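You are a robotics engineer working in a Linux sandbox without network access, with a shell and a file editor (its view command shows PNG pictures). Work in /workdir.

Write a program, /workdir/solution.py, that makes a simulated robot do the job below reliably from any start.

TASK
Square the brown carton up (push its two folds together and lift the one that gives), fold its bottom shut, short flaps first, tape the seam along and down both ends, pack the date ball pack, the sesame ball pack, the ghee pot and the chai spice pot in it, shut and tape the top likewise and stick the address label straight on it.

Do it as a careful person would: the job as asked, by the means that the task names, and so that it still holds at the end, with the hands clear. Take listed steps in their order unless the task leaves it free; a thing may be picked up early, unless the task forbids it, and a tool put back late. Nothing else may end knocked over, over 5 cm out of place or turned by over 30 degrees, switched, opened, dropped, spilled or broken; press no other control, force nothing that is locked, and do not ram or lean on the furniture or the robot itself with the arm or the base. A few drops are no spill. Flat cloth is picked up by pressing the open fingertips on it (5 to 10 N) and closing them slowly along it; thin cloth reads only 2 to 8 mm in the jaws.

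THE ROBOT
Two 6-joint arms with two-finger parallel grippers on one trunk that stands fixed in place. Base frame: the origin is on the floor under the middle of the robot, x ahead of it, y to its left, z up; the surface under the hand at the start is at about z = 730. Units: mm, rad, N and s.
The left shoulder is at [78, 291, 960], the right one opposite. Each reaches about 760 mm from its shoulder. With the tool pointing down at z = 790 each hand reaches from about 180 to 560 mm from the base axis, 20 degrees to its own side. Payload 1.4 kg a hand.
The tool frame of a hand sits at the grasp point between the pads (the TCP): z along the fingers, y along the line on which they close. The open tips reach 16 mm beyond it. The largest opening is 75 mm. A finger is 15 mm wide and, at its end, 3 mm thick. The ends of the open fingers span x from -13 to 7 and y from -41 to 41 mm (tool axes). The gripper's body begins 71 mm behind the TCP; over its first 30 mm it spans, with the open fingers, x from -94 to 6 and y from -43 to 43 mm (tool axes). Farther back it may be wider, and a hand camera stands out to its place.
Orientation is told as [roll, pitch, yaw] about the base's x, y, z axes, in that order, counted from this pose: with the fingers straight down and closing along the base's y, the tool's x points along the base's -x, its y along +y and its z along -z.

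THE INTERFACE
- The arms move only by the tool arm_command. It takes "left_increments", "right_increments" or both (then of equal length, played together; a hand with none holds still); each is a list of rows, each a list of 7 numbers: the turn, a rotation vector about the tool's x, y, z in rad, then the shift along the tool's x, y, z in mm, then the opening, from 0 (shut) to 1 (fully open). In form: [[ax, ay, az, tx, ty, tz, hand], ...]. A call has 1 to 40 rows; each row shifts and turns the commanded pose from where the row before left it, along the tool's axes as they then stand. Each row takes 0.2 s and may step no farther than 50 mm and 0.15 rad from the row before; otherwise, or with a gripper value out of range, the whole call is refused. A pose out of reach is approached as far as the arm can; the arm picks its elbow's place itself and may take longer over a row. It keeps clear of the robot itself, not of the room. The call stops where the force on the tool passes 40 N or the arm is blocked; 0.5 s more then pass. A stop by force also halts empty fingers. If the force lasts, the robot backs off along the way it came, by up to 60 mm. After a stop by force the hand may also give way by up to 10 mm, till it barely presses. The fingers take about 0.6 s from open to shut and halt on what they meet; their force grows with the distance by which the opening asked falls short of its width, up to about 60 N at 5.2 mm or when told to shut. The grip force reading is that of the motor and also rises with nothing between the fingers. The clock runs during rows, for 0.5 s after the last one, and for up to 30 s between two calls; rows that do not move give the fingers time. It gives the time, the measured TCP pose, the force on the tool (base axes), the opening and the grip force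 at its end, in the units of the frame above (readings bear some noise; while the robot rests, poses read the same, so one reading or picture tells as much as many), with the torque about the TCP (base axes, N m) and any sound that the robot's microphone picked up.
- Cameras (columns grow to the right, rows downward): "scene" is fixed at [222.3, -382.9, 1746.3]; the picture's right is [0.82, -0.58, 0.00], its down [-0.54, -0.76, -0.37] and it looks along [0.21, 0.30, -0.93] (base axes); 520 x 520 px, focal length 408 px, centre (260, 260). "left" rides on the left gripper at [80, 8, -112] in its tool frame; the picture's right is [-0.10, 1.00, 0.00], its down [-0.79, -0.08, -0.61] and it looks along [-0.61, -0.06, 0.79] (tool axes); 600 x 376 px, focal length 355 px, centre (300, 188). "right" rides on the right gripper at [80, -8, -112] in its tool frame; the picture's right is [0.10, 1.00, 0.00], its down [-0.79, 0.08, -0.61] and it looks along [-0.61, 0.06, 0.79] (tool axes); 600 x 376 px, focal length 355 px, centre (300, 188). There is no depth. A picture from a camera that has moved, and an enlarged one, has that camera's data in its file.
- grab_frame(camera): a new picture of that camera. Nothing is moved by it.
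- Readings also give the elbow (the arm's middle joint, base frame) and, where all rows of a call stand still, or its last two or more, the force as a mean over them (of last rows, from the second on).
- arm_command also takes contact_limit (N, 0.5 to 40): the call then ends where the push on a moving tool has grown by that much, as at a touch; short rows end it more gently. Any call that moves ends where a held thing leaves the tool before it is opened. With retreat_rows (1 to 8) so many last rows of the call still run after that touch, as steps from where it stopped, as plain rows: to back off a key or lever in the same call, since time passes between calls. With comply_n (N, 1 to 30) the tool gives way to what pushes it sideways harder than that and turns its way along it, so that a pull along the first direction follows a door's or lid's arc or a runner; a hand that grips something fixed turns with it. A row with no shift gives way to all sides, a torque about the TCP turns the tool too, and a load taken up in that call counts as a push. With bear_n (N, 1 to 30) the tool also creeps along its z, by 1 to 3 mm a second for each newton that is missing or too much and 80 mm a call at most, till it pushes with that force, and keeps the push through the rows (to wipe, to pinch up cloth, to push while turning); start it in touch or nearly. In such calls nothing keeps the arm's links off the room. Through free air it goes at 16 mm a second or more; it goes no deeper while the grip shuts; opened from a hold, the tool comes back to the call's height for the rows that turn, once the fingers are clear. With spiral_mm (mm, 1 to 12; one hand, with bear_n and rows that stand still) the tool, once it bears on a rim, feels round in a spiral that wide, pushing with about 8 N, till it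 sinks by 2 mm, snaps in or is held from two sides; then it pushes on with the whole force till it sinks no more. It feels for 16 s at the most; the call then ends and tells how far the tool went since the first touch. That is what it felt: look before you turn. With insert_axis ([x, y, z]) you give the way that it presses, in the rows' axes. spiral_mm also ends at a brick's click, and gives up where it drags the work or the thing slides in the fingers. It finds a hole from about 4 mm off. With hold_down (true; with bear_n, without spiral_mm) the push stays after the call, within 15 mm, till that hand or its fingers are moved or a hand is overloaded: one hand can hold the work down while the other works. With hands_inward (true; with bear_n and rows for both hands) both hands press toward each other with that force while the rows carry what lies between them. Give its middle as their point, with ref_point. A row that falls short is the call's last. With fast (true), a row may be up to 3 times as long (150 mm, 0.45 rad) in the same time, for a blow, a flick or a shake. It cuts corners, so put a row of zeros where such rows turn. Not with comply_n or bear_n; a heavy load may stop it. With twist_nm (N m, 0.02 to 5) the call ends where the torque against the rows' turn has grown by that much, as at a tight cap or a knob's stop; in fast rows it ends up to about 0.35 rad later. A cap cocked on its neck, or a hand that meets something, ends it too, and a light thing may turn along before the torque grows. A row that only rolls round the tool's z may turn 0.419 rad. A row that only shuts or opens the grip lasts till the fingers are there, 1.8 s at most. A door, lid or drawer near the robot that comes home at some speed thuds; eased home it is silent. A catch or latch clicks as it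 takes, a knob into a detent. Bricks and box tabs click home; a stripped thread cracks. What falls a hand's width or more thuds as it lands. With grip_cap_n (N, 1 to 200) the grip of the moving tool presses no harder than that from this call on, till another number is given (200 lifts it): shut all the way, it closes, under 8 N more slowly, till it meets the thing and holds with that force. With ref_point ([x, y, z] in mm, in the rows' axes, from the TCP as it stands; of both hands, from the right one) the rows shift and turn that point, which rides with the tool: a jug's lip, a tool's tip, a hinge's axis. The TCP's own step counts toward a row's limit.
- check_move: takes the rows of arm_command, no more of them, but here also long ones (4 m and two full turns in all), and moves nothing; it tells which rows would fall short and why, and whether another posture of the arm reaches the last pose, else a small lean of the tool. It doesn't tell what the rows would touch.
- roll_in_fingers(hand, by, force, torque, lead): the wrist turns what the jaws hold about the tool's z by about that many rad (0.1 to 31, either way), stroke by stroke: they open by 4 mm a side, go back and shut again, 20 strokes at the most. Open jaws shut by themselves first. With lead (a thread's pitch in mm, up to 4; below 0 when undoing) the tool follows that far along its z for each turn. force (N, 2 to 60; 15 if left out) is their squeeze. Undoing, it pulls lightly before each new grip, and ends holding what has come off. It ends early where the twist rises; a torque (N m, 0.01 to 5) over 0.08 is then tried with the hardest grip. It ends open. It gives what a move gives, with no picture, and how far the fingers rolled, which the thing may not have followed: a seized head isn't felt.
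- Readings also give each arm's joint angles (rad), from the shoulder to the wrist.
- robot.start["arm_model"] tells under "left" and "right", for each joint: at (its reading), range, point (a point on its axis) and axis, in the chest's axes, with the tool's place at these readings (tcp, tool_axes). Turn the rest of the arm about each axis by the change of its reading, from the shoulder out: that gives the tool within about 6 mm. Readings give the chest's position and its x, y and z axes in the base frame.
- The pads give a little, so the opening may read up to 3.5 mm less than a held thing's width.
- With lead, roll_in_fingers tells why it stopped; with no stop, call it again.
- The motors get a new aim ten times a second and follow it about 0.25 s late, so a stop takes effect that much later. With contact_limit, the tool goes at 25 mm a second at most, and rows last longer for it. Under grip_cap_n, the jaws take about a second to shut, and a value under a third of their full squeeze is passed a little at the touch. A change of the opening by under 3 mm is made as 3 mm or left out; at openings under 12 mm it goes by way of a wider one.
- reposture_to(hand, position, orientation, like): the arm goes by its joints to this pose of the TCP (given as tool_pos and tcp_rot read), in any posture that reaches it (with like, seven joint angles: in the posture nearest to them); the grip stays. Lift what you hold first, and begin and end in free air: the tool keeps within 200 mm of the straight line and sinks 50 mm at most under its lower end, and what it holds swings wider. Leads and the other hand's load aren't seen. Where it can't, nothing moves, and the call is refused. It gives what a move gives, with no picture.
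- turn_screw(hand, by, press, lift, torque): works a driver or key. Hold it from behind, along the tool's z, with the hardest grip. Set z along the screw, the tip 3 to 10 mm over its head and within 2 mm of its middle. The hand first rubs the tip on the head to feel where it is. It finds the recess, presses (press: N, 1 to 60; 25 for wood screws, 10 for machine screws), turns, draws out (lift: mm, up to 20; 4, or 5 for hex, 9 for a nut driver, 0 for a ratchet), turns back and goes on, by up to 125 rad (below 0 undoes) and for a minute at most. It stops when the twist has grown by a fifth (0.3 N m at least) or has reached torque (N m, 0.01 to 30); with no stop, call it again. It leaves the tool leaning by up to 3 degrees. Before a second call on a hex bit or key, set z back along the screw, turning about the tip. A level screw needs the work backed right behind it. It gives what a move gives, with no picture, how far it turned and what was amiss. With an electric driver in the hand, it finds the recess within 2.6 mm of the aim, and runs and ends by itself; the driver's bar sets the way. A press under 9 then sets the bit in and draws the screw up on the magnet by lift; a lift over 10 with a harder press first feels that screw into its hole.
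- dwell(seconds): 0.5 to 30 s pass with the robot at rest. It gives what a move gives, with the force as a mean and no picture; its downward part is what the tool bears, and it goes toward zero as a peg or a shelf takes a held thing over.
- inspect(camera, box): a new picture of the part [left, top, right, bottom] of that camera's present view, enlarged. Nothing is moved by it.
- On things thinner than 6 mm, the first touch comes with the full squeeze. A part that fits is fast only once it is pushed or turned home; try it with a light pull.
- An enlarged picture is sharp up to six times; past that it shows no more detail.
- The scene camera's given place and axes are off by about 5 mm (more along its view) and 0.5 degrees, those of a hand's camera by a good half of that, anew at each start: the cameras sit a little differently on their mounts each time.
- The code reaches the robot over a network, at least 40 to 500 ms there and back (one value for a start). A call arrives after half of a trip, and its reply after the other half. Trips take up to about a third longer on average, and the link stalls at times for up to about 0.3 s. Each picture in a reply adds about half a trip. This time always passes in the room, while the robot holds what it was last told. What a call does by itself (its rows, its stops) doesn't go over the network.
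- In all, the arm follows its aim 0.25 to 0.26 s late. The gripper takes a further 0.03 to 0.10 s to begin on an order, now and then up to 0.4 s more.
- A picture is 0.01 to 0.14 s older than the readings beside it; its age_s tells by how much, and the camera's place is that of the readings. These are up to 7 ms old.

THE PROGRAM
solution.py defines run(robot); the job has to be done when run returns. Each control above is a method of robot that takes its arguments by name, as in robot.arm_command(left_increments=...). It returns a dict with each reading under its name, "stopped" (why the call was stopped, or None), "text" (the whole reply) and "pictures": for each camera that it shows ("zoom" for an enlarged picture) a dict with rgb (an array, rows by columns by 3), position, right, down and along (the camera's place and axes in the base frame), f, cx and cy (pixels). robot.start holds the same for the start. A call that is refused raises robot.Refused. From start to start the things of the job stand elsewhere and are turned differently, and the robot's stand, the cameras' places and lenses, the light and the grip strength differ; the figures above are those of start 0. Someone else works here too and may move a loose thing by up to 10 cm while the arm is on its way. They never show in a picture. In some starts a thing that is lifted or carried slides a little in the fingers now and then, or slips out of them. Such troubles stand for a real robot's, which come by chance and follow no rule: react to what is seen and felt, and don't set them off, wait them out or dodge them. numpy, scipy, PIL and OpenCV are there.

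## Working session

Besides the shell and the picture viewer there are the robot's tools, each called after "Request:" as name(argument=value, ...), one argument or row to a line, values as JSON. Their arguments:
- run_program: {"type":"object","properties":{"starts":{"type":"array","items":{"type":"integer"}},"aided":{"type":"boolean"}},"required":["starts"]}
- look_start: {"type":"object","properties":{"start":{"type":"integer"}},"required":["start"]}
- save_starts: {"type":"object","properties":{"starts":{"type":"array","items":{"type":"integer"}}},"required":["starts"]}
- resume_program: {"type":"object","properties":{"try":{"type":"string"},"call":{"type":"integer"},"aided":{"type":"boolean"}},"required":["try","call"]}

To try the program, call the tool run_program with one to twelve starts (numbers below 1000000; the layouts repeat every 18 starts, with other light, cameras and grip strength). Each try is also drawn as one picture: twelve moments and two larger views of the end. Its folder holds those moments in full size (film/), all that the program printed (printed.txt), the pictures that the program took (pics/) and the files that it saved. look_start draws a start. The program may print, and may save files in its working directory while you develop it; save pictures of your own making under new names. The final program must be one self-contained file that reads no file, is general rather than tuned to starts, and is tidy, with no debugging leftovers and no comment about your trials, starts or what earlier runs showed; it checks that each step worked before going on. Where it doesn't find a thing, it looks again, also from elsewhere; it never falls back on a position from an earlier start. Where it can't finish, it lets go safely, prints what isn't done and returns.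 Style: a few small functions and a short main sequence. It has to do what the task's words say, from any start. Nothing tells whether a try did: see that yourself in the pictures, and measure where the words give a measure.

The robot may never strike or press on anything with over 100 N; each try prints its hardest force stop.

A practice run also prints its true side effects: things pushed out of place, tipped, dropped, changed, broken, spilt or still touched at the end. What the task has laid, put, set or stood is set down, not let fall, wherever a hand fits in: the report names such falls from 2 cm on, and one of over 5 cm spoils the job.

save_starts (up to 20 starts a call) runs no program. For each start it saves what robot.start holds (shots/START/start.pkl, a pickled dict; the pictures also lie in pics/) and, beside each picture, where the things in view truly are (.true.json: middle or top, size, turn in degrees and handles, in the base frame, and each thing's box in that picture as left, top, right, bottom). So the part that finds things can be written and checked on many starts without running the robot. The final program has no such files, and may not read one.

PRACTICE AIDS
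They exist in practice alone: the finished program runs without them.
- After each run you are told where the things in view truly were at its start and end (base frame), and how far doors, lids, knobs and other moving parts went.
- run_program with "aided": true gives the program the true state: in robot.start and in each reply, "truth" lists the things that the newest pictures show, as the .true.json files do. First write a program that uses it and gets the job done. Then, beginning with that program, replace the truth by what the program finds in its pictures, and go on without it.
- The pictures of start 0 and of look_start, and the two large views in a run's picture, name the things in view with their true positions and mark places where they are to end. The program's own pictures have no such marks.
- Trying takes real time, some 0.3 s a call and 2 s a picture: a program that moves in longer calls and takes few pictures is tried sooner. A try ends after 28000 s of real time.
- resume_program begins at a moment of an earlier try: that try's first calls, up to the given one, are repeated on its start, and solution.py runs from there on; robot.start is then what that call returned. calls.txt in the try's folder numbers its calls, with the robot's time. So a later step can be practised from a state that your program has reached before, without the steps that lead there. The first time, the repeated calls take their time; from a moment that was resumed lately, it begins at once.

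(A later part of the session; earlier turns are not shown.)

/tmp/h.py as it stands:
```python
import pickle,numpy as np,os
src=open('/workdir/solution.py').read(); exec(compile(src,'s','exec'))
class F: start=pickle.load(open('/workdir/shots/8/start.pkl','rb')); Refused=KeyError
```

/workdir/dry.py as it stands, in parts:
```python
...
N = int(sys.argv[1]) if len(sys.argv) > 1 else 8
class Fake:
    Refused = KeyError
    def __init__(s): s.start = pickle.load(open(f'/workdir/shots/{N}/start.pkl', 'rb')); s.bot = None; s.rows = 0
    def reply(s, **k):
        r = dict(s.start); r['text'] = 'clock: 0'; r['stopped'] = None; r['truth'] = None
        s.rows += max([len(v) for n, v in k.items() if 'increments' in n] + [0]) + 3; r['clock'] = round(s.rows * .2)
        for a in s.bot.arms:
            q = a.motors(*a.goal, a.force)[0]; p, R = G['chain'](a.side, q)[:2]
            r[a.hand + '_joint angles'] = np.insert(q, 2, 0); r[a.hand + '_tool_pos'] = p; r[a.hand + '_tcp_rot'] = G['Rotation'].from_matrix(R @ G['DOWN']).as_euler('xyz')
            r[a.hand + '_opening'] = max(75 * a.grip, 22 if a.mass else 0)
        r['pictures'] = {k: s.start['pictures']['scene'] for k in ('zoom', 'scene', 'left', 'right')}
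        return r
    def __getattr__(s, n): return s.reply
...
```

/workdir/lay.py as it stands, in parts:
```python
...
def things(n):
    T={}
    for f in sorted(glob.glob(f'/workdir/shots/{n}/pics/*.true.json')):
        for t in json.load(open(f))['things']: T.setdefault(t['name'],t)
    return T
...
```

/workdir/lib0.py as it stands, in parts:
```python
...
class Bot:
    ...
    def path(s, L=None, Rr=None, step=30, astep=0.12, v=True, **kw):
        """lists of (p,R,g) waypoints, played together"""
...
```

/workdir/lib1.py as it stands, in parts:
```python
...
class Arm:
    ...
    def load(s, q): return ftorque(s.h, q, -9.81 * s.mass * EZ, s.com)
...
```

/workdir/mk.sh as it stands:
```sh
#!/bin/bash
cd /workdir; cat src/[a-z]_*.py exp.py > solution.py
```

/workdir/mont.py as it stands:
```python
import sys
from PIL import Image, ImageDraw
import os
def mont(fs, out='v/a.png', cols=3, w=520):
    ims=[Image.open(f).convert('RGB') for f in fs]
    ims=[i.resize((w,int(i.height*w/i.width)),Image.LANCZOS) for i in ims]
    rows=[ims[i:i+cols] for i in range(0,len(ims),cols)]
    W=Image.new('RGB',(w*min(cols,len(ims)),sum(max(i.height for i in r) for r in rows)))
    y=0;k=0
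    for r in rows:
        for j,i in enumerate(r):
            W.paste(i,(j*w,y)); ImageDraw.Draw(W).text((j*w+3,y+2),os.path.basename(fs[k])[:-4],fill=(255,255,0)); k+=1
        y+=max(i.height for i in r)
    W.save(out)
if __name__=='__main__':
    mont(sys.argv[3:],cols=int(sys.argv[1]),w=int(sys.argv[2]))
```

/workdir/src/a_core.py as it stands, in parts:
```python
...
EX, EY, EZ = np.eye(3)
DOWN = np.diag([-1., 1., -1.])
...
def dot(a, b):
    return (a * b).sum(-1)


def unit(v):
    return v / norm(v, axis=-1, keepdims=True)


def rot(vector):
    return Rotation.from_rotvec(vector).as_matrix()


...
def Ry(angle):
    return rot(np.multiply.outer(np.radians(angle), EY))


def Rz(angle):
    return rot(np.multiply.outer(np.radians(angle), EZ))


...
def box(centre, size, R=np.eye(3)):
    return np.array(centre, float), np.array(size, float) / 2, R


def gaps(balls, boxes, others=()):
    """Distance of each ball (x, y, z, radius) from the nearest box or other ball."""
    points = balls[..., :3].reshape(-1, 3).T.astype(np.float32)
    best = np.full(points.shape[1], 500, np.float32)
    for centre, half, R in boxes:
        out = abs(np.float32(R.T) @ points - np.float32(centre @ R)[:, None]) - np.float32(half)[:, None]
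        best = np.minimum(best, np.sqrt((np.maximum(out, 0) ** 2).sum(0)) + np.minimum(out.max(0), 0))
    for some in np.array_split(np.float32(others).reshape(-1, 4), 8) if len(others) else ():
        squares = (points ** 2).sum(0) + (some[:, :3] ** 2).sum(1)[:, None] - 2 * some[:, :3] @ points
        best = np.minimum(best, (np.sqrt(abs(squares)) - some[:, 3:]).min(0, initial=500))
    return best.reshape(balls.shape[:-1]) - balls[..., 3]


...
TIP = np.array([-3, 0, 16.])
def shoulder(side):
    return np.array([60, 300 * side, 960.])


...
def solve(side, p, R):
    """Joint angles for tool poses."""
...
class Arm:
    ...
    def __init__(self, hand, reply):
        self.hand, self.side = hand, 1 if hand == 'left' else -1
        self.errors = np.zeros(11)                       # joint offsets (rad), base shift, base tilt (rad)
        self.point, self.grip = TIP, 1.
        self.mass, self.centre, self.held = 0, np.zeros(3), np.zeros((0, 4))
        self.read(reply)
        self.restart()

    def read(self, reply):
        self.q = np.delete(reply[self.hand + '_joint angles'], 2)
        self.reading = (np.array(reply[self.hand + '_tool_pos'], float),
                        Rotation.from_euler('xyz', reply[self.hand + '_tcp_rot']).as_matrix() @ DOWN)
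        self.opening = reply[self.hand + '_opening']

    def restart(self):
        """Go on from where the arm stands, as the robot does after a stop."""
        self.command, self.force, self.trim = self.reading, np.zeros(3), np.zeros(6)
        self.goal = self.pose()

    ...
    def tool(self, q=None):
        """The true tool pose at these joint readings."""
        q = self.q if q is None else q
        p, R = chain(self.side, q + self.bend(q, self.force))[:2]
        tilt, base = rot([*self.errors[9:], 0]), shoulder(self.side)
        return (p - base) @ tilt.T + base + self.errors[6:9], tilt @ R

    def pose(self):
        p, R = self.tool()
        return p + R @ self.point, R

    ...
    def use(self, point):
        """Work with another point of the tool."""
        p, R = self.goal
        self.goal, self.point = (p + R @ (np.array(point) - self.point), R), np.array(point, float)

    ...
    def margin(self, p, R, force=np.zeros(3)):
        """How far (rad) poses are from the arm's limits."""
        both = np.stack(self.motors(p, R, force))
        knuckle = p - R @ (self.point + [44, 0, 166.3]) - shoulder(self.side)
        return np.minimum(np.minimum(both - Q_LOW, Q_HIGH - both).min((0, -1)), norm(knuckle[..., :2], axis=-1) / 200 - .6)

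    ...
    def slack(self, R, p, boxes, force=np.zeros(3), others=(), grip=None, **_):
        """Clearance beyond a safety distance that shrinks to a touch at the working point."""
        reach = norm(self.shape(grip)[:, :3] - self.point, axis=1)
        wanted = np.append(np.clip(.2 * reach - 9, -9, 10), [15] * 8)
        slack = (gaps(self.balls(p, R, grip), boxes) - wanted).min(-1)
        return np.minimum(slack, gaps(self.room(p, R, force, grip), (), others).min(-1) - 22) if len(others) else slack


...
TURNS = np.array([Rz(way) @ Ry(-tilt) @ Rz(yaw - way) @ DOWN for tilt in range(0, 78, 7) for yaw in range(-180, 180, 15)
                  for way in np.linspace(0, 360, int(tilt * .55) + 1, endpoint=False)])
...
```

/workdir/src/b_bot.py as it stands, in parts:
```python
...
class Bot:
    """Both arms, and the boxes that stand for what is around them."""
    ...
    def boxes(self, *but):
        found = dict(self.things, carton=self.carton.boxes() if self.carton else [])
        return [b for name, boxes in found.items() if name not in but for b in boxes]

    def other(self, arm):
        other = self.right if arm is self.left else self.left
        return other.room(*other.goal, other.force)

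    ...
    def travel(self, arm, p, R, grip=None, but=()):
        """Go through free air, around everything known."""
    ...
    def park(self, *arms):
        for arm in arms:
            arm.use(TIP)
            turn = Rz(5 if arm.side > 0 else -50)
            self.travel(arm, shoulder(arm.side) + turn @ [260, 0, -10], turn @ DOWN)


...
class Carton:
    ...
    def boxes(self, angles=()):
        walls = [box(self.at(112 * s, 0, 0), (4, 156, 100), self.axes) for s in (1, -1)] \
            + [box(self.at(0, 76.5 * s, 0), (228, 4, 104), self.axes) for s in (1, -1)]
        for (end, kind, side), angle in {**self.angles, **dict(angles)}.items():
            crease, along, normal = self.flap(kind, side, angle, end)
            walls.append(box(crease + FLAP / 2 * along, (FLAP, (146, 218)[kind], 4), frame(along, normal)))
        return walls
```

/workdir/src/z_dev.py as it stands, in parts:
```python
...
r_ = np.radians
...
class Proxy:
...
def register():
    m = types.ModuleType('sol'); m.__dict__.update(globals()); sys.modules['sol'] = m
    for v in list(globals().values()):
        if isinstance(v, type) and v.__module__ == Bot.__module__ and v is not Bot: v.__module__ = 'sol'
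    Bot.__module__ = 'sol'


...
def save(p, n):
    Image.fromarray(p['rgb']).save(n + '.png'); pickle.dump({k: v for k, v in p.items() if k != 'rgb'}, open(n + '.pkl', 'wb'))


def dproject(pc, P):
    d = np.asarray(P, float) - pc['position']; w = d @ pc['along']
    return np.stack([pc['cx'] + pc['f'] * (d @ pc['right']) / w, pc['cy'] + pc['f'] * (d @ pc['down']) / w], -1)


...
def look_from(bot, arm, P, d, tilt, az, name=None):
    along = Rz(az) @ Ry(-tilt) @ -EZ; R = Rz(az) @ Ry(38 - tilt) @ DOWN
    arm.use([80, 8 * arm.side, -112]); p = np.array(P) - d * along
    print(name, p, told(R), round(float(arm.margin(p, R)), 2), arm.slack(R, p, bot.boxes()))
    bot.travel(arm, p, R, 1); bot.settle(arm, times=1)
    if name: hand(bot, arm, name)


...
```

```bash
cd /workdir && python3 mont.py 6 320 $(for n in $(seq 18 35); do ls shots/$n/pics/*scene.png; done); python3 - <<'E'
import pickle,numpy as np,lay
np.set_printoptions(precision=2,suppress=True)
for n in range(18,36):
    s=pickle.load(open(f'/workdir/shots/{n}/start.pkl','rb')); p=s['pictures']['scene']; T=lay.things(n); U=lay.things(n-18)
    print(n,np.array(p['position']).round(),np.array(p['along']),round(p['f']),np.round(s['left_tool_pos']),np.round(s['right_tool_pos']),T['address label']['centre'],U['address label']['centre'])
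E
```

```text
18 [ 315. -752. 1529.] [ 0.12  0.62 -0.78] 493 [ 302.  148. 1010.] [ 307. -131.  990.] [694.0, -15.0, 805.0] [694.0, -15.0, 805.0]
19 [  16. -749. 1505.] [ 0.32  0.61 -0.73] 426 [328.  64. 948.] [ 290. -165.  988.] [587.0, -53.0, 805.0] [587.0, -53.0, 805.0]
20 [ 190. -729. 1578.] [ 0.21  0.65 -0.73] 459 [354. 174. 946.] [ 306. -132.  972.] [594.0, -20.0, 805.0] [594.0, -20.0, 805.0]
21 [ 217. -863. 1509.] [ 0.19  0.65 -0.74] 583 [312. 115. 947.] [ 287. -171. 1014.] [545.0, -45.0, 805.0] [545.0, -45.0, 805.0]
22 [ 234. -192. 1803.] [ 0.24  0.09 -0.97] 459 [314. 110. 980.] [321. -97. 947.] [636.0, -29.0, 805.0] [636.0, -29.0, 805.0]
23 [ 218. -507. 1710.] [ 0.3   0.43 -0.85] 474 [258. 469. 983.] [ 364. -155.  946.] [744.0, -23.0, 805.0] [744.0, -23.0, 805.0]
24 [  68.  -29. 1818.] [ 0.26  0.03 -0.96] 404 [271. 451. 946.] [ 337. -206.  946.] [635.0, -10.0, 805.0] [635.0, -10.0, 805.0]
25 [ 152. -549. 1649.] [ 0.3   0.51 -0.81] 479 [336. 257. 975.] [266. -51. 946.] [632.0, 49.0, 805.0] [632.0, 49.0, 805.0]
26 [ -436. -1481.  2326.] [ 0.41  0.63 -0.66] 714 [ 342.  253. 1014.] [330. -65. 946.] [612.0, 22.0, 805.0] [612.0, 22.0, 805.0]
27 [ 216.  255. 1793.] [ 0.16 -0.38 -0.91] 558 [ 279.  437. 1007.] [ 328. -220.  946.] [679.0, -27.0, 805.0] [679.0, -27.0, 805.0]
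28 [ 152.   10. 1855.] [ 0.23  0.03 -0.97] 404 [234. 496. 946.] [327. -73. 946.] [644.0, 30.0, 805.0] [644.0, 30.0, 805.0]
29 [  52. -382. 2072.] [ 0.3   0.2  -0.93] 638 [358. 165. 947.] [260. -86. 997.] [587.0, -12.0, 805.0] [587.0, -12.0, 805.0]
30 [ 131. -364. 2108.] [ 0.27  0.21 -0.94] 642 [251. 475. 978.] [ 314. -112.  946.] [716.0, 37.0, 805.0] [716.0, 37.0, 805.0]
31 [  82. -183. 2138.] [ 0.25  0.03 -0.97] 708 [366. 150. 947.] [ 385. -209.  946.] [648.0, -33.0, 805.0] [648.0, -33.0, 805.0]
32 [ 244. -144. 1857.] [ 0.23  0.05 -0.97] 519 [244. 489. 946.] [ 264.  -66. 1010.] [694.0, 30.0, 805.0] [694.0, 30.0, 805.0]
33 [  37. -982. 1620.] [ 0.4   0.69 -0.6 ] 713 [360. 233. 946.] [ 314. -115.  947.] [718.0, 19.0, 805.0] [718.0, 19.0, 805.0]
34 [  56. -468. 2094.] [ 0.29  0.15 -0.94] 695 [271.  43. 991.] [ 303. -248.  947.] [634.0, -97.0, 805.0] [634.0, -97.0, 805.0]
35 [  48. -332. 2071.] [ 0.33  0.12 -0.94] 638 [327.  69. 947.] [ 282. -180. 1019.] [663.0, -50.0, 805.0] [663.0, -50.0, 805.0]
```

View /workdir/v/a.png

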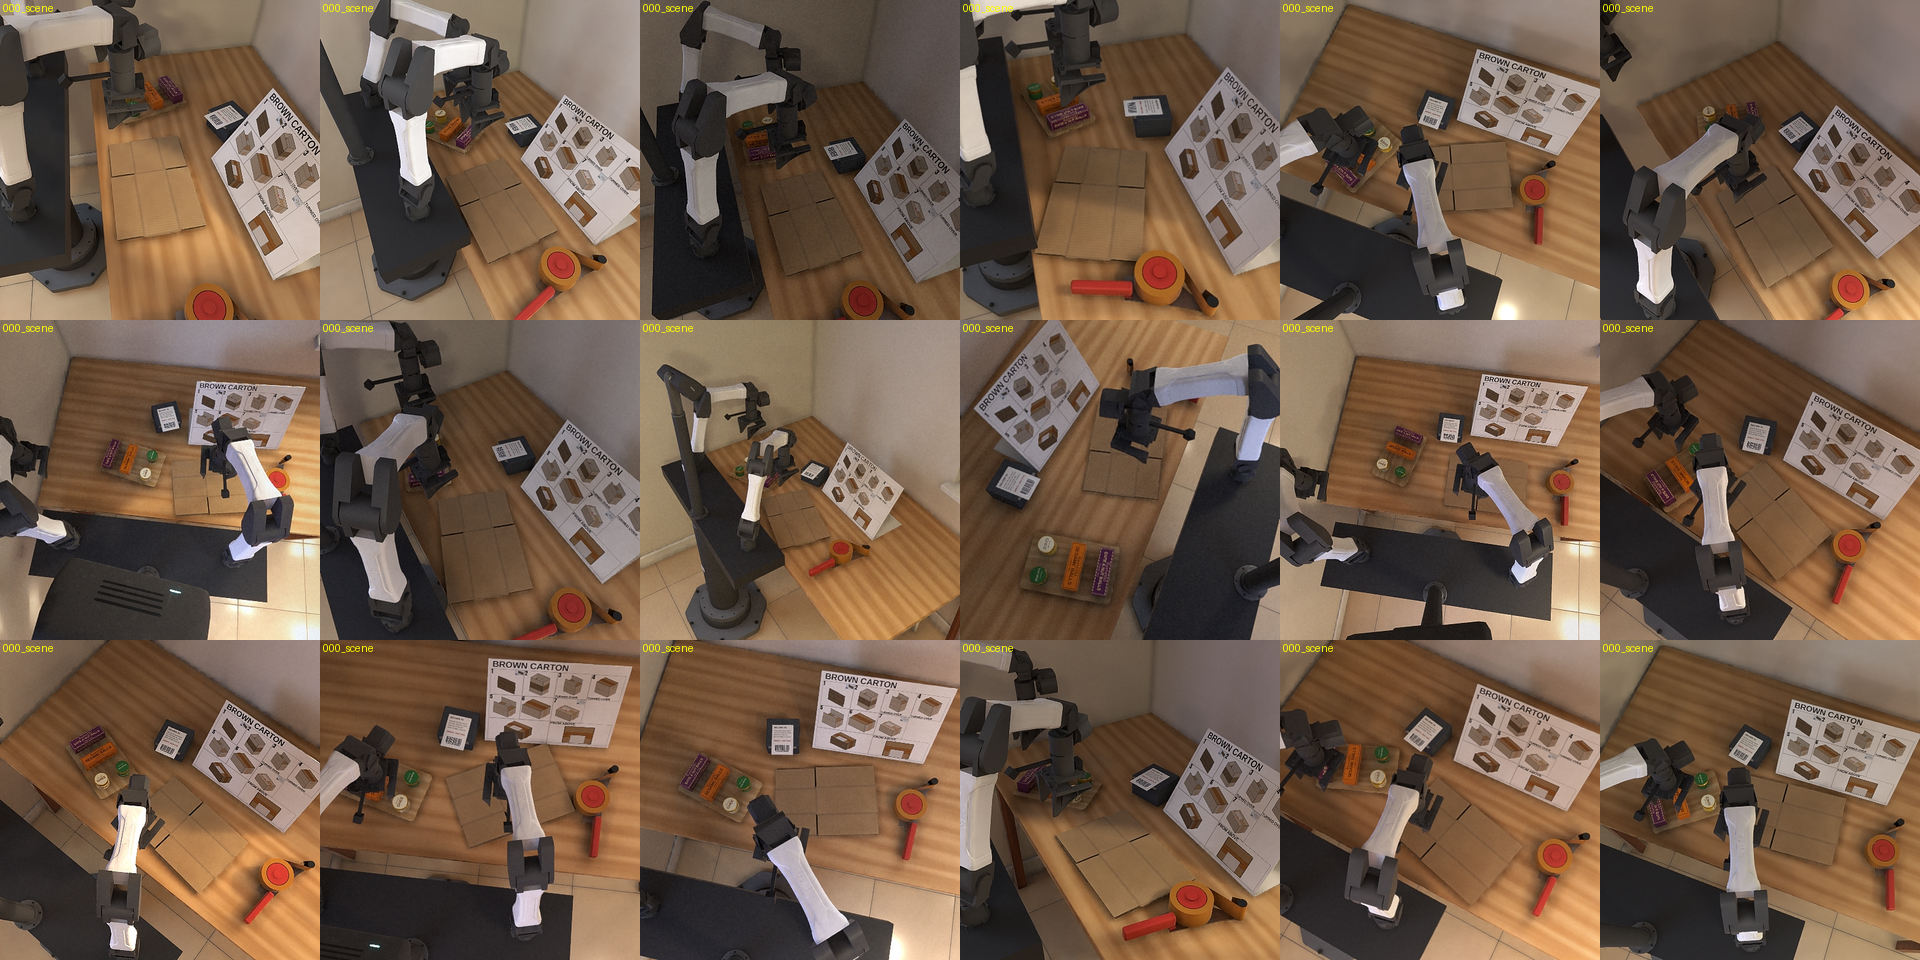

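```bash
cd /workdir && cat cal1.py; echo -------; cat cal5.py; echo ------; sed -n '/^def run/,$p' runs/015_start8/solution.py; python3 - <<'E'
import pickle,json
s=pickle.load(open('/workdir/shots/8/start.pkl','rb')); print([k for k in s]); print({k:v for k,v in s['pictures']['left'].items() if k!='rgb'})
print(pickle.load(open('/workdir/runs/058_start8/r2.pkl','rb'))); print(pickle.load(open('/workdir/runs/058_start8/s.pkl','rb')))
from PIL import Image
print(Image.open('/workdir/runs/058_start8/r2.png').size, Image.open('/workdir/runs/058_start8/s.png').size)
E
```

```text
exec(open('/workdir/lib0.py').read())
from rect import load
d='runs/015_start8/'
def norm(g):
    g=g.astype(np.float32); g=np.log(g+8); g=cv2.GaussianBlur(g,(0,0),1.2)-cv2.GaussianBlur(g,(0,0),5); return g
sift=cv2.SIFT_create()
views=[(v,load(d+v[0])) for v in pickle.load(open(d+'views.pkl','rb'))]
obs=[];refs={}
def plane(name,ref,O,U,V,hu,hv,s):
    s0=load(d+ref); us=np.arange(-hu-110,hu+110.,1/s);vs=np.arange(hv+110,-hv-110,-1./s)
    X,Y=np.meshgrid(us,vs);P=O+X[...,None]*U+Y[...,None]*V
    def warp(p):
        uv=project(p,P).astype(np.float32); uv[(P-p['position'])@p['along']<10]=-9
        g=cv2.cvtColor(p['rgb'],cv2.COLOR_RGB2GRAY)
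        return cv2.remap(g,uv[...,0]-.5,uv[...,1]-.5,cv2.INTER_CUBIC),uv
    T,Tuv=warp(s0); mask=((abs(X)<hu)&(abs(Y)<hv)&(cv2.erode((T>0).astype(np.uint8),np.ones((25,25)))>0)).astype(np.uint8)
    Image.fromarray(T*(mask+1)//2 if 0 else (T*(0.5+0.5*mask)).astype(np.uint8)).save(f'v/T{name}.png')
    kT,dT=sift.detectAndCompute(T,mask)
    pts=cv2.goodFeaturesToTrack(T,100,0.02,12,mask=mask).reshape(-1,2).astype(int); Tn=norm(T); cnt=0
    for (n,h,q,cmd,r),p in views:
        W,uv=warp(p); k,dd=sift.detectAndCompute(W,None)
        if dd is None or len(k)<5: continue
        m=[a for a,b in cv2.BFMatcher().knnMatch(dT,dd,2) if a.distance<0.85*b.distance]
        if len(m)<8: continue
        H,inl=cv2.findHomography(np.float32([kT[a.queryIdx].pt for a in m]),np.float32([k[a.trainIdx].pt for a in m]),cv2.RANSAC,3)
        if H is None or inl.sum()<8: continue
        uv2=cv2.warpPerspective(uv,H,T.shape[::-1],flags=cv2.INTER_LINEAR|cv2.WARP_INVERSE_MAP,borderValue=(-9,-9))
        Wn=norm(cv2.remap(cv2.cvtColor(p['rgb'],cv2.COLOR_RGB2GRAY),uv2[...,0]-.5,uv2[...,1]-.5,cv2.INTER_CUBIC))
        A=[];B=[]
        for x,y in pts:
            c=cv2.matchTemplate(Wn[y-19:y+20,x-19:x+20],Tn[y-13:y+14,x-13:x+14],cv2.TM_CCOEFF_NORMED)
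            j,i=np.unravel_index(c.argmax(),c.shape)
            if c.max()<0.8 or not(0<i<12 and 0<j<12): continue
            dx=i-6+(c[j,i+1]-c[j,i-1])/(2*(2*c[j,i]-c[j,i+1]-c[j,i-1])); dy=j-6+(c[j+1,i]-c[j-1,i])/(2*(2*c[j,i]-c[j+1,i]-c[j-1,i]))
            A.append(Tuv[y,x]);B.append([cv2.getRectSubPix(np.ascontiguousarray(uv2[...,a]),(1,1),(x+dx,y+dy))[0,0] for a in (0,1)])
        if len(A)<12: continue
        A=np.array(A);B=np.array(B);H,inl=cv2.findHomography(A,B,cv2.RANSAC,1.0); inl=inl.ravel()>0
        if inl.sum()<12: continue
        cnt+=1; obs.append((n,h,q,cmd,{a:b for a,b in p.items() if a!='rgb'},A[inl],B[inl],name))
    s0.pop('rgb'); refs[name]=s0; print(name,cnt)
X,Y=np.eye(3)[:2]
plane('leaf','leaf',np.array([690,-280,863.]),-Y,np.array([.5,0,.866]),195,138,1)
plane('label','label',np.array([606,22,805.]),Rz(-66)@X,Rz(-66)@Y,32,50,2)
plane('date','board',np.array([416,142,780.]),Rz(-153)@X,Rz(-153)@Y,60,14,2)
plane('ses','board',np.array([377,217,780.]),Rz(-153)@X,Rz(-153)@Y,60,14,2)
pickle.dump((refs,obs),open('obs8.pkl','wb'))
-------
exec(open('lib1.py').read())
from rect import load
from scipy.optimize import least_squares
np.set_printoptions(precision=2)
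d='runs/015_start8/'; T=pickle.load(open(d+'truth.pkl','rb'))
refs,obs=pickle.load(open('obs8.pkl','rb'))
def camR(p): return np.c_[p['right'],p['down'],p['along']]
def pr(p,c,R,P):
    d=(P-c)@R; return np.c_[p['cx']+p['f']*d[:,0]/d[:,2],p['cy']+p['f']*d[:,1]/d[:,2]]
K=[]
for ref,n,z,uv in (('label','address label',805.3,[(152,252),(371,160),(529,450),(305,547)]),('board','date ball pack',780,[(420,149),(495,120),(609,335),(532,365)]),('board','sesame ball pack',780,[(269,228),(343,194),(450,403),(375,437)])):
    p=load(d+ref); t=T[n]; uv=np.array(uv)*p['rgb'].shape[1::-1]/640
    P=np.array([np.r_[t['centre'][:2],z]+Rz(t['yaw'])@[i*t['size'][0]/2,j*t['size'][1]/2,0] for i,j in((1,1),(1,-1),(-1,-1),(-1,1))])
    u=project(p,P); u=u-u.mean(0)+uv.mean(0); K.append((p,P[[np.linalg.norm(u-x,axis=1).argmin() for x in uv]],uv))
def kres(x): return np.concatenate([((pr(p,p['position']+x[:3],rv(x[3:6])@camR(p),P)-uv)*1000/p['f']).ravel() for p,P,uv in K])
s=least_squares(lambda x:np.r_[kres(x),x/([6]*3+[.01]*3)],np.zeros(6)); print('scene',s.x[:3],np.degrees(s.x[3:]),kres(s.x).std()); x0=s.x
def pts(A,x,name):
    s0=refs[name]; R=rv(x[3:6])@camR(s0); c=s0['position']+x[:3]
    r=np.c_[(A[:,0]-s0['cx'])/s0['f'],(A[:,1]-s0['cy'])/s0['f'],np.ones(len(A))]@R.T
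    if name=='leaf': n=Rz(x[7])@Ry(x[8])@np.array([-.866,0,.5]); O=np.array([615+x[6],-280,731])
    else: n=EZ; O=EZ*(805.3 if name=='label' else 780.2)
    return c+r*(((O-c)@n)/(r@n))[:,None]
views={}
for o in obs: views.setdefault(o[0],[]).append(o)
pre={}
for n,os_ in views.items():
    _,h,q,cmd,p=os_[0][:5]; t,R=fk(h,q); pre[n]=(h,q,R.T@(p['position']-t),R.T@camR(p),gtorque(h,q),p,ik(h,*cmd)-q)
print({k:sum(o[7]==k and o[1]=='left' for o in obs) for k in refs},{k:sum(o[7]==k and o[1]=='right' for o in obs) for k in refs})
N=38
import sys
G=dict(off=[3]*6,mount=[3]*3+[.4]*3,flex=[1]*6,bl=[1]*6,base=[12]*3,tilt=[1]*2,e=[.5]*6,link=[3]*4,twist=[.5]*4,tool=[.01]*3)
I={};k=0
for g in G: I[g]=slice(k,k+len(G[g])); k+=len(G[g])
N=k
def model(x,n):
    h,q,mc,mR,g,p,e=pre[n]; y=x[9:9+N] if h=='left' else x[9+N:]; Y={a:y[b] for a,b in I.items()}
    q=q+np.radians(Y['off']+Y['flex']*g+Y['bl']*np.tanh(g/0.1)+Y['e']*np.tanh(e*KP/FRICTION*2)); s=SIDE[h]; l=Y['link']; w=Y['twist']
    R=rv(np.radians([*Y['tilt'],0]))@Rz(np.degrees(-s*q[0])); t=np.array([60,300*s,960.])+Y['base']+R@[20,l[3],0]
    R=R@Rx(w[0])@rv([0,q[1],0]); t=t+R@[0,0,264+l[0]]; R=R@Rz(w[1])@rv([0,q[2]-np.pi/2,0]); t=t+R@[245+l[1],0,60]; R=R@Rx(w[2])@rv([0,q[3],0]); t=t+R@[74+l[2],0,0]
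    R=R@Rx(w[3])@rv([0,0,s*(q[4]-np.pi/2)])@rv([-s*q[5],0,0]); t=t+R@[166.3,0,-44]; R=R@np.array([[0,0,1],[0,1,0],[-1,0,0.]])
    return t+R@(mc+Y['mount'][:3]),R@rv(np.radians(Y['mount'][3:]))@mR
def vres(x,n):
    c,R=model(x,n); p=views[n][0][4]
    return np.concatenate([(pr(p,c,R,pts(o[5][::8],x,o[7]))-o[6][::8]).ravel() for o in views[n]])
for use in sys.argv[1:]:
    use=['off','mount','flex']+use.split(',')
    sg=np.r_[[6]*3,[.01]*3,30,5,1,np.tile(np.concatenate([np.array(G[g])*(g in use) for g in G]),2)]; m=sg>0
    def X(z): x=np.zeros(len(sg)); x[m]=z*sg[m]; return x
    s=least_squares(lambda z:np.r_[np.concatenate([vres(X(z),n) for n in views]),z,2*kres(X(z))],np.r_[x0,np.zeros(3+2*N)][m]/sg[m],max_nfev=6); x=X(s.x)
    print('\n',use[3:],'rms %.2f'%np.sqrt((np.concatenate([vres(x,n) for n in views])**2).mean()),'k %.1f'%np.sqrt((kres(x)**2).mean()),'scene',x[:3],np.degrees(x[3:6]),x[6:9])
    for y in (x[9:9+N],x[9+N:]): print('  ',' '.join(f'{g}{y[I[g]]}' for g in use))
------
def run(robot):
    b = Bot(robot); rng = np.random.default_rng(2); k = 0; out = []
    b.path([([230, 380, 1000], deg(0, -10, 0), 1)], [([200, -560, 1000], deg(0, -10, -30), 1)], v=False)
    b.snap('scene', 'scene'); T = {t['name']: t for t in b.truth}
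    pickle.dump(T, open('truth.pkl', 'wb'))
    C = dict(leaf=np.array([700, -280, 863.]), label=np.array([612, 22, 805.]), board=np.array([376, 231, 736.]), gun=np.array([395, -492, 759.]))
    for n, s in (('leaf', 560), ('label', 200), ('board', 320), ('gun', 340)): b.zoom(C[n] + (n == 'board') * 40 * ez, s, n)
    for h in ('left', 'right'):
        if h == 'right': b.jump('left', [230, 380, 1000], deg(0, -10, 0))
        n = 0
        while n < 36:
            p = np.array([rng.uniform(250, 560), SIDE[h] * rng.uniform(-120, 330), rng.uniform(850, 1080)])
            pit = (rng.uniform(-15, 12), rng.uniform(-45, -15), rng.uniform(-75, -45))[n % 3]
            R = Rz(np.degrees(np.arctan2(p[1] - 300 * SIDE[h], p[0] - 60))) @ Rx(rng.uniform(-45, 45)) @ Ry(pit) @ R0 @ Rz(rng.uniform(-100, 100))
            if margin(h, p, R) < 0.08 or (p[0] > 500 and p[1] < -20) or (p - 200 * R[:, 2])[1] > 400: continue
            c = p + R @ [80, 0, -112]
            if c[2] < 850: continue
            def vis(P):
                d = R.T @ (P - c); return abs(d[1]) < 0.5 * np.linalg.norm(d) and 15 < np.degrees(np.arctan2(-d[0], d[2])) < 40
            if not (vis(C['leaf'] - [40, 0, 30]) or (vis(C['label']) and vis(C['board'] + 40 * ez))): continue
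            try: robot.reposture_to(hand=h, position=p.tolist(), orientation=R2rpy(R).tolist())
            except robot.Refused as e: continue
            b.cmd[h] = p, R
            b.go(h, v=False)
            pc = b.snap(h, f'c{k:02d}'); out.append((f'c{k:02d}', h, joints(b.r, h), b.cmd[h], b.r)); k += 1; n += 1
    pickle.dump(out, open('views.pkl', 'wb'))
['stopped', 'text', 'clock', 'left_tool_pos', 'left_tcp_rot', 'left_force', 'left_moment', 'left_opening', 'left_gripper_force', 'left_joint angles', 'left_elbow', 'right_tool_pos', 'right_tcp_rot', 'right_force', 'right_moment', 'right_opening', 'right_gripper_force', 'right_joint angles', 'right_elbow', 'chest position', 'chest axes', 'pictures', 'arm_model']
{'position': array([ 304. ,  223.3, 1057.7]), 'right': array([ 0.0978,  0.9951, -0.0145]), 'down': array([ 0.7788, -0.0675,  0.6237]), 'along': array([ 0.6196, -0.0722, -0.7815]), 'f': 354.6, 'cx': 300.0, 'cy': 188.0, 'age_s': 0.016}
{'position': array([ 443.2, -247.1,  925.5]), 'right': array([-0.9213,  0.3732, -0.1094]), 'down': array([0.0147, 0.3143, 0.9492]), 'along': array([ 0.3887,  0.8729, -0.2951]), 'f': 888.9, 'cx': 300.0, 'cy': 195.5, 'age_s': 0.039}
{'position': array([  48.4,  -14.3, 1779.6]), 'right': array([-0.0313, -0.9995,  0.    ]), 'down': array([-0.9553,  0.0299, -0.2941]), 'along': array([ 0.2939, -0.0092, -0.9558]), 'f': 1564.9, 'cx': 303.3, 'cy': 554.0, 'age_s': 0.044}
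(600, 376) (520, 520)
```

```bash
cd /workdir && cat rect.py | head -30; cat > t6.py <<'E'
exec(open('/tmp/h.py').read())
from rect import load
d='runs/015_start8/'
X,Y=np.meshgrid(np.arange(800,180,-1.),np.arange(400,-620,-1.),indexing='ij'); P=np.stack([X,Y,730+0*X],-1)
out=[]
for n in ('scene','gun','c40','c45','c03','c09'):
    p=load(d+n); uv=dproject(p,P).astype(np.float32); uv[(P-p['position'])@p['along']<10]=-9
    w=cv2.remap(p['rgb'],uv[...,0]-.5,uv[...,1]-.5,cv2.INTER_CUBIC); g=np.log(w.astype(np.float32).mean(2)+8)
    g=cv2.GaussianBlur(g,(0,0),1.5)-cv2.GaussianBlur(g,(0,0),8)
    out.append(np.clip(128+g*2500,0,255).astype(np.uint8))
Image.fromarray(np.vstack([np.hstack(out[i:i+2]) for i in (0,2,4)])).resize((1530,1395)).save('v/a.png')
E
python3 t6.py
```

```text
import numpy as np, pickle, cv2, json, os
from PIL import Image
def load(n):
    if os.path.exists(n+'.pkl'): p=pickle.load(open(n+'.pkl','rb'))
    else: p=json.load(open(n+'.json'))
    p={k:(np.array(v) if isinstance(v,list) else v) for k,v in p.items()}
    p['rgb']=np.array(Image.open(n+'.png').convert('RGB')); return p
def project(pc, P):
    d = np.asarray(P, float) - pc['position']; w = d @ pc['along']
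    return np.stack([pc['cx'] + pc['f'] * (d @ pc['right']) / w, pc['cy'] + pc['f'] * (d @ pc['down']) / w], -1)
def rect(p,z,x0,x1,y0,y1,s=3,grid=20):
    xs=np.arange(x0,x1,1/s); ys=np.arange(y1,y0,-1/s)
    X,Y=np.meshgrid(xs,ys); uv=project(p,np.stack([X,Y,np.full_like(X,z)],-1)).astype(np.float32)-0.5
    im=cv2.remap(p['rgb'],uv[...,0],uv[...,1],cv2.INTER_CUBIC)
    if grid:
        o=im.copy()
        for x in range(int(np.ceil(x0/grid))*grid,int(x1),grid):
            u=int((x-x0)*s); cv2.line(o,(u,0),(u,len(ys)),(0,255,255),1); cv2.putText(im,str(x),(u+1,10),0,0.35,(0,0,255))
        for y in range(int(np.ceil(y0/grid))*grid,int(y1),grid):
            v=int((y1-y)*s); cv2.line(o,(0,v),(len(xs),v),(0,255,255),1); cv2.putText(im,str(y),(1,v-1),0,0.35,(0,0,255))
        im=cv2.addWeighted(im,0.7,o,0.3,0)
    return im
def rectp(p,O,U,V,u0,u1,v0,v1,s=2,grid=20):
    us=np.arange(u0,u1,1/s); vs=np.arange(v1,v0,-1/s)
    X,Y=np.meshgrid(us,vs); uv=project(p,O+X[...,None]*U+Y[...,None]*V).astype(np.float32)-0.5
    im=cv2.remap(p['rgb'],uv[...,0],uv[...,1],cv2.INTER_CUBIC)
    im=(255*(im/255.)**0.6).astype(np.uint8)
    o=im.copy()
    for x in range(int(np.ceil(u0/grid))*grid,int(u1),grid):
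        u=int((x-u0)*s); cv2.line(o,(u,0),(u,len(vs)),(0,255,255),1); cv2.putText(im,str(x),(u+1,10),0,0.33,(0,0,255))
```

View /workdir/v/a.png

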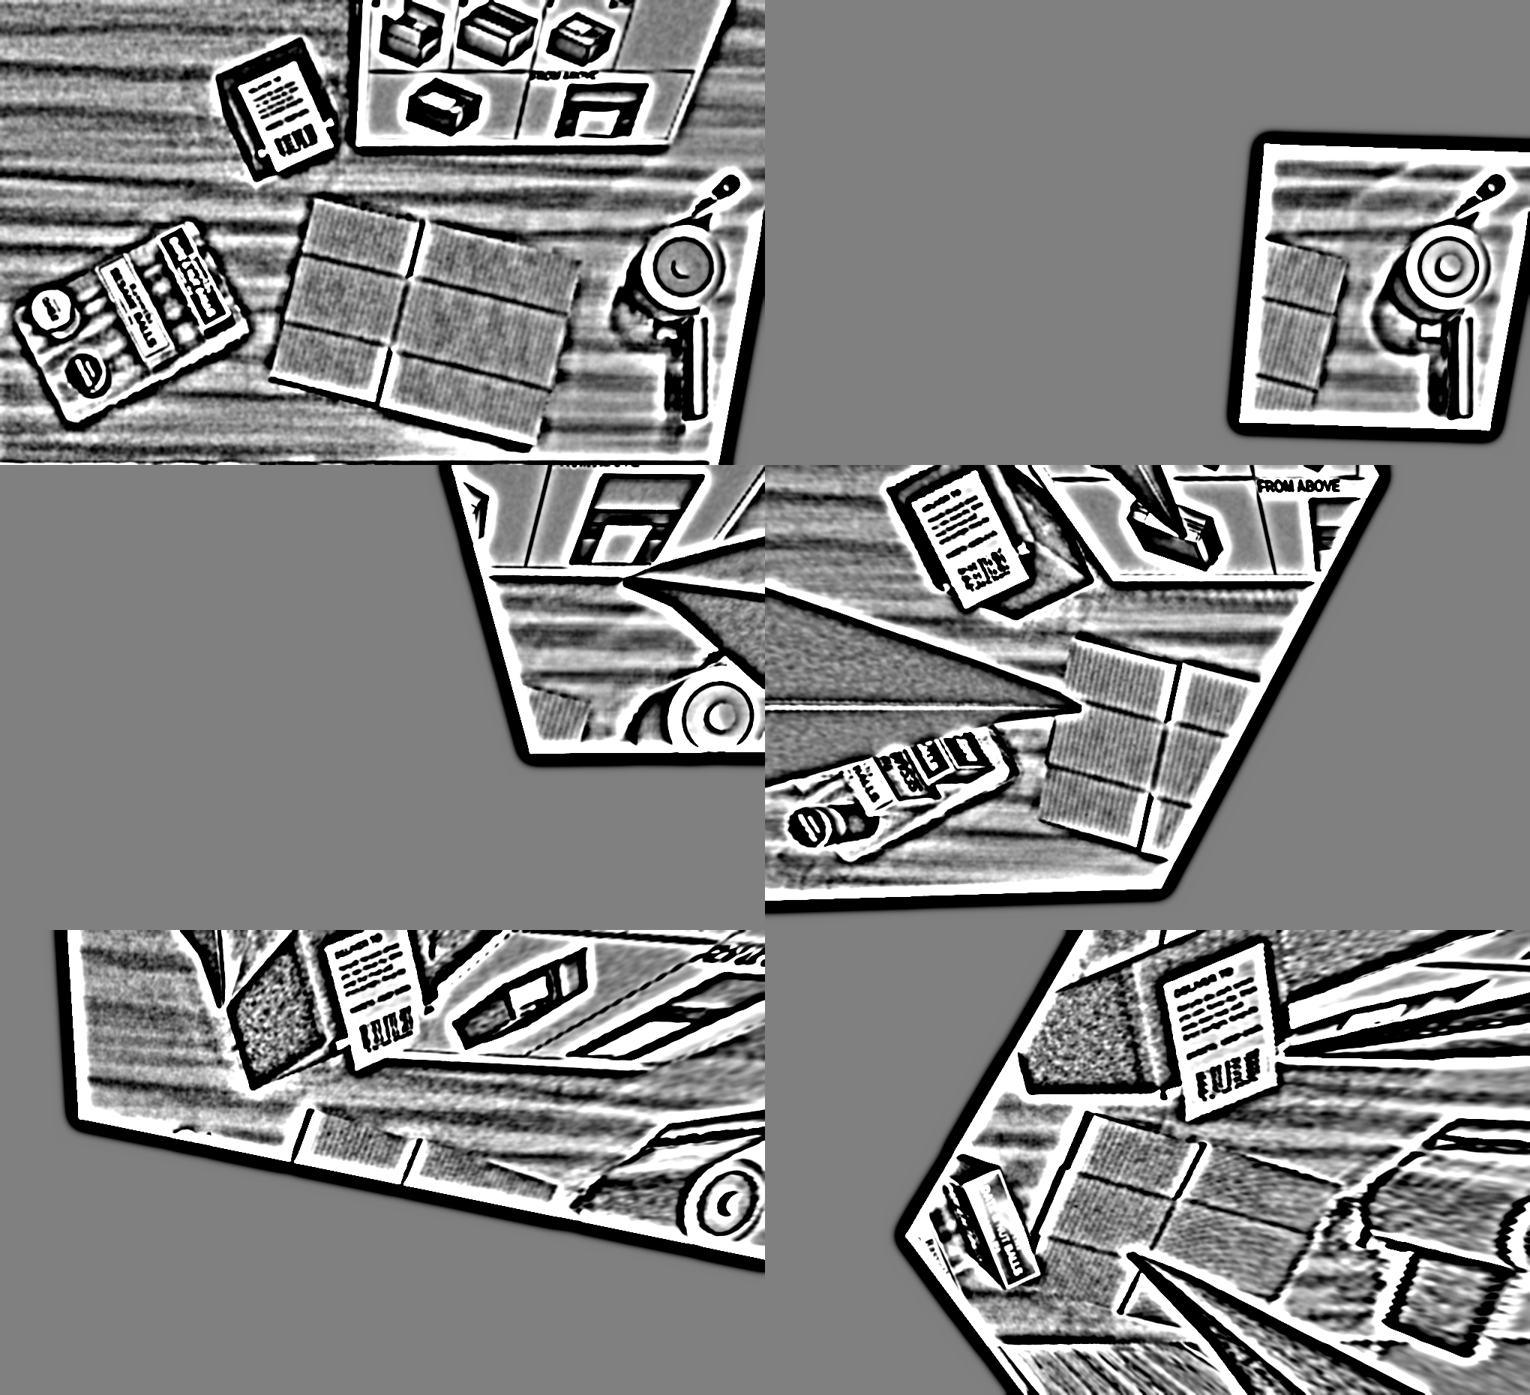

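```bash
cd /workdir; cat > src/c_see.py <<'E'


# ---------------------------------------------------------------- calibration

def calibration_poses(bot, arm, marks, normals, count):
    """Poses as unlike each other as can be, from which the hand's camera sees some of the marks."""
    rng = np.random.default_rng(0)
    p, R = rng.uniform((240, -450, 850), (560, 350, 1060), (20000, 3)), rng.choice(TURNS, 20000)
    at, axes = arm.camera(p - R @ arm.point, R)
    rays = marks - at[:, None]
    x, y, z = np.moveaxis(rays @ axes, -1, 0)
    seen = (abs(x) < .7 * z) & (-.42 * z < y) & (y < abs(x) * .5 - .2 * z) & (z < 620) & (dot(unit(rays), normals) < -.5)
    good = (seen.sum(1) >= 5) & (arm.margin(p, R) > .15)
    good[good] = arm.slack(R[good], p[good], bot.boxes(), others=bot.other(arm)) > 30
    p, R, seen = p[good], R[good], seen[good]
    traits = np.column_stack([solve(arm.side, p - R @ arm.point, R) * [2, 2, 2, 1, 1, .6], seen @ marks / seen.sum(1)[:, None] / 300])
    chosen = [seen.sum(1).argmax()]
    while len(chosen) < count:
        chosen.append((cdist(traits, traits[chosen]).min(1) * np.minimum(seen.sum(1), 12) ** .3).argmax())
    tour = [chosen.pop(0)]
    while chosen:
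        tour.append(chosen.pop(cdist(traits[tour[-1:], :6], traits[chosen, :6]).argmin()))
    return zip(p[tour], R[tour])
E
python3 - <<'E'
s=open('/workdir/src/a_core.py').read()
s=s.replace("""        self.errors = np.zeros(11)                       # joint offsets (rad), base shift, base tilt (rad)
""","""        self.errors = np.zeros(17)                       # joint offsets, base shift and tilt, camera shift and turn
""")
s=s.replace("""        self.read(reply)
        self.restart()

    def read""","""        self.read(reply)
        self.restart()
        (p, R), picture = self.reading, reply['pictures'][hand]
        self.mount = (picture['position'] - p) @ R, R.T @ camera_axes(picture)

    def read""")
s=s.replace("self.errors[9:], 0]","self.errors[9:11], 0]")
s=s.replace("""    def pose(self):
""","""    def camera(self, tcp, R):
        return tcp + R @ (self.mount[0] + self.errors[11:14]), R @ rot(self.errors[14:]) @ self.mount[1]

    def pose(self):
""")
s=s.replace("""def gaps(balls""","""def camera_axes(picture):
    return np.column_stack([picture['right'], picture['down'], picture['along']])


def gaps(balls""")
open('/workdir/src/a_core.py','w').write(s)
s=open('/workdir/src/b_bot.py').read()
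s=s.replace("""            turn = Rz(5 if arm.side > 0 else -50)
            self.travel(arm, shoulder(arm.side) + turn @ [260, 0, -10], turn @ DOWN)""","""            turn = Rz(-80 if arm.side > 0 else -92)
            self.travel(arm, shoulder(arm.side) + turn @ [255, 0, 10], turn @ DOWN)""")
open('/workdir/src/b_bot.py','w').write(s)
E
cat > exp.py <<'E'
def run(robot):
    register(); bot = Bot(Proxy(robot)); l, r = bot.arms; rb = bot.robot; out = {}; t0 = time.time()
    bot.things['unknown'] = [box((600, 0, 780), (760, 1400, 90)), box((760, -330, 870), (400, 560, 280))]
    bot.park(r, l); del bot.things['unknown']
    def snap(name, r_, cam):
        p = r_['pictures'][cam]; out[name] = dict(p, q={a.hand: a.q for a in bot.arms}, truth=r_.get('truth'))
    snap('scene', rb.grab_frame(camera='scene'), 'scene')
    T = {t['name']: t for t in out['scene']['truth']}
    def zoom(name, P, size):
        pc = rb.scene; u, v = dproject(pc, P); k = size / 2 * pc['f'] / ((np.array(P) - pc['position']) @ pc['along'])
        snap(name, rb.inspect(camera='scene', box=[int(max(0, u - k)), int(max(0, min(500, v - k))), int(min(520, u + k)), int(min(520, v + k))]), 'zoom')
        for t in out[name]['truth']: T.setdefault(t['name'], t)
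    lab = T['address label']; C = np.array(lab['centre'])
    zoom('label', C, 220)
    zoom('goods', np.mean([t['centre'] for k, t in T.items() if k.endswith(('pack', 'pot'))], 0), 340)
    zoom('leaf', T['carton leaflet']['centre'] if 'carton leaflet' in T else C + [80, -300, 60], 560)
    zoom('carton', np.mean([t['centre'] for k, t in T.items() if k.startswith('brown carton')], 0), 520)
    zoom('gun', T['red tape gun']['centre'] if 'red tape gun' in T else [400, -500, 760], 400)
    G = Rz(lab['yaw']); v = G[:, 1] * np.sign(G[0, 1])
    bot.things['low'] = [box((600, 0, 760), (800, 1400, 60))]
    bot.things['feeder'] = [box(np.r_[C[:2], 767] + 13 * v, (120, 144, 75), G)]
    lf = T.get('carton leaflet', dict(centre=C + [90, -300, 60], yaw=-90)); A = Rz(lf['yaw'] + 90) @ Ry(30); O = np.array(lf['centre']) - 25 * EX
    print('leaflet', lf['centre'], lf['yaw'], 'carton leaflet' in T, 'gun' , 'red tape gun' in T)
    bot.things['leaflet'] = [box(O + 10 * EX, (40, 430, 310), A)]
    marks = [O + A @ [0, y, z] for y in np.linspace(-150, 150, 5) for z in (-110, -40, 30, 100)]; normals = [-A[:, 0]] * len(marks)
    for k in ('address label', 'date ball pack', 'sesame ball pack'):
        t = T[k]; G = Rz(t['yaw']); top = np.array(t['centre']) + t['size'][2] / 2 * EZ
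        marks += [top + d * G[:, int(k[0] == 'a')] for d in np.linspace(-45, 45, 5)]; normals += [EZ] * 5
    for a in (r, l):
        a.grip = 0
        for i, (p, R) in enumerate(calibration_poses(bot, a, np.array(marks), np.array(normals), 14)):
            bot.travel(a, p, R, 0); snap(f'{a.hand}{i}', rb.grab_frame(camera=a.hand), a.hand)
        if a is r:
            g = T.get('red tape gun', dict(centre=[400, -500, 760]))
            look_from(bot, r, np.array(g['centre']), 360, 25, -25); snap('gunhand', rb.grab_frame(camera='right'), 'right'); r.use(TIP)
        bot.park(a)
    snap('scene2', rb.grab_frame(camera='scene'), 'scene')
    for p in out.values(): p['rgb'] = cv2.imencode('.png', p['rgb'])[1]
    pickle.dump((out, T, {k: v for k, v in robot.start.items() if k != 'truth'}), open('data.pkl', 'wb')); print('real', round(time.time() - t0))
E
./mk.sh; python3 - <<'E'
s=open('/workdir/dry.py').read()
s=s.replace("r['truth'] = None","r['truth'] = list(TT.values())").replace("class Fake:","sys.path.insert(0,'/workdir'); os.chdir('/workdir'); import lay; TT = lay.things(N); os.chdir('/tmp/dry')\nclass Fake:")
open('/workdir/dry.py','w').write(s)
E
cat lay.py; OMP_NUM_THREADS=1 python3 dry.py 5
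```

```text
import json,glob,numpy as np,cv2
def things(n):
    T={}
    for f in sorted(glob.glob(f'/workdir/shots/{n}/pics/*.true.json')):
        for t in json.load(open(f))['things']: T.setdefault(t['name'],t)
    return T
if __name__=='__main__':
    tiles=[]
    for n in range(18):
        T=things(n); im=np.full((240,380,3),255,np.uint8); s=0.3
        P=lambda p:(int(160-p[1]*s),int(275-p[0]*s))
        for x in range(200,900,100): cv2.line(im,P((x,600)),P((x,-800)),(230,230,230),1)
        for y in range(-700,600,100): cv2.line(im,P((100,y)),P((900,y)),(230,230,230) if y else (150,150,150),1)
        def box(c,sz,yaw,col):
            a=np.radians(yaw);u=np.array([np.cos(a),np.sin(a)]);v=np.array([-u[1],u[0]])
            cv2.polylines(im,[np.array([P(np.array(c[:2])+i*u*sz[0]/2+j*v*sz[1]/2) for i,j in((1,1),(1,-1),(-1,-1),(-1,1))])],True,col,1)
        for k,t in T.items():
            if k=='brown carton':
                a=np.radians(t['yaw']);u=np.array([np.cos(a),np.sin(a)]);box(np.array(t['centre'][:2])+75*u,(370,249),t['yaw'],(0,100,180))
            elif 'carton' in k: continue
            elif 'size' in t and 'centre' in t: box(t['centre'],t['size'],t['yaw'],(0,0,255) if 'gun' in k else (0,150,0) if 'pot' in k or 'pack' in k else (0,0,0))
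        cv2.putText(im,str(n),(5,20),0,.6,(0,0,0)); cv2.rectangle(im,(0,0),(379,239),(0,0,0)); tiles.append(im)
    cv2.imwrite('v/a.png',np.vstack([np.hstack(tiles[i:i+4]+[np.zeros_like(tiles[0])]*(4-len(tiles[i:i+4]))) for i in range(0,18,4)]))Traceback (most recent call last):
  File "/workdir/dry.py", line 24, in <module>
    t = time.time(); G['run'](f); print('dry time', round(time.time() - t, 1), 'sim', f.rows * .2)
                     ~~~~~~~~^^^
  File "/workdir/solution.py", line 1120, in run
    zoom('carton', np.mean([t['centre'] for k, t in T.items() if k.startswith('brown carton')], 0), 520)
                            ~^^^^^^^^^^
KeyError: 'centre'
```

```bash
cd /workdir && sed -i "s/if k.startswith('brown carton')\], 0), 520)/if k.startswith('brown carton') and 'centre' in t] or [[400, -200, 740]], 0), 520)/" exp.py && ./mk.sh && OMP_NUM_THREADS=1 python3 dry.py 5; python3 - <<'E'
import lay,json
T=lay.things(8)
for k in ('brown carton','brown carton left wall','brown carton left top flap','brown carton inside top','order board'): print(T.get(k))
print(list(T))
E
```

```text
leaflet [755.0, -334.0, 863.0] -89.0 True gun False
None [ 262.1 -435.7 1086.3] tilt 13 az 155 yaw -25 0.02 141.47955322265625
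real 3
dry time 2.6 sim 165.0
{'name': 'brown carton', 'centre': [397.0, -88.0, 732.0], 'size': [220.0, 101.0, 4.0], 'yaw': -104.0, 'tilt': 0, 'foot_top_z': [730.0, 733.0], 'box': [94, 48, 113, 149]}
{'name': 'brown carton left wall', 'centre': [405.0, -54.0, 738.0], 'moves': 'turns', 'axis': [-0.97, 0.25, 0.0], 'pivot': [387.0, -126.0, 739.0], 'now': 2.0, 'shut_open': [90.0, 0.0], 'box': [0, 39, 111, 147]}
{'name': 'brown carton left top flap', 'centre': [488.0, -75.0, 738.0], 'handles': [[517.0, -82.0, 738.0]], 'moves': 'turns', 'axis': [0.25, 0.97, -0.03], 'pivot': [451.0, -65.0, 738.0], 'now': 0.0, 'shut_open': [90.0, 0.0], 'box': [0, 130, 115, 203]}
None
{'name': 'order board', 'centre': [376.0, 231.0, 736.0], 'size': [170.0, 270.0, 12.0], 'yaw': -153.0, 'tilt': 0, 'foot_top_z': [730.0, 742.0], 'box': [140, 0, 505, 162]}
['brown carton', 'date ball pack', 'brown carton inside', 'sesame ball pack', 'ghee pot', 'chai spice pot', 'address label', 'order board', 'brown carton front bottom flap', 'brown carton left bottom flap', 'brown carton left wall', 'brown carton back bottom flap', 'brown carton back wall', 'brown carton left top flap', 'brown carton front top flap', 'brown carton back top flap']
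```

```bash
cd /workdir && sed -i "s/360, 25, -25)/330, 40, -25)/" exp.py && ./mk.sh && OMP_NUM_THREADS=1 python3 dry.py 5
```

```text
leaflet [755.0, -334.0, 863.0] -89.0 True gun False
None [ 207.8 -410.4 1012.8] tilt 2 az -25 yaw -25 0.54 87.55865478515625
real 3
dry time 2.6 sim 166.20000000000002
```

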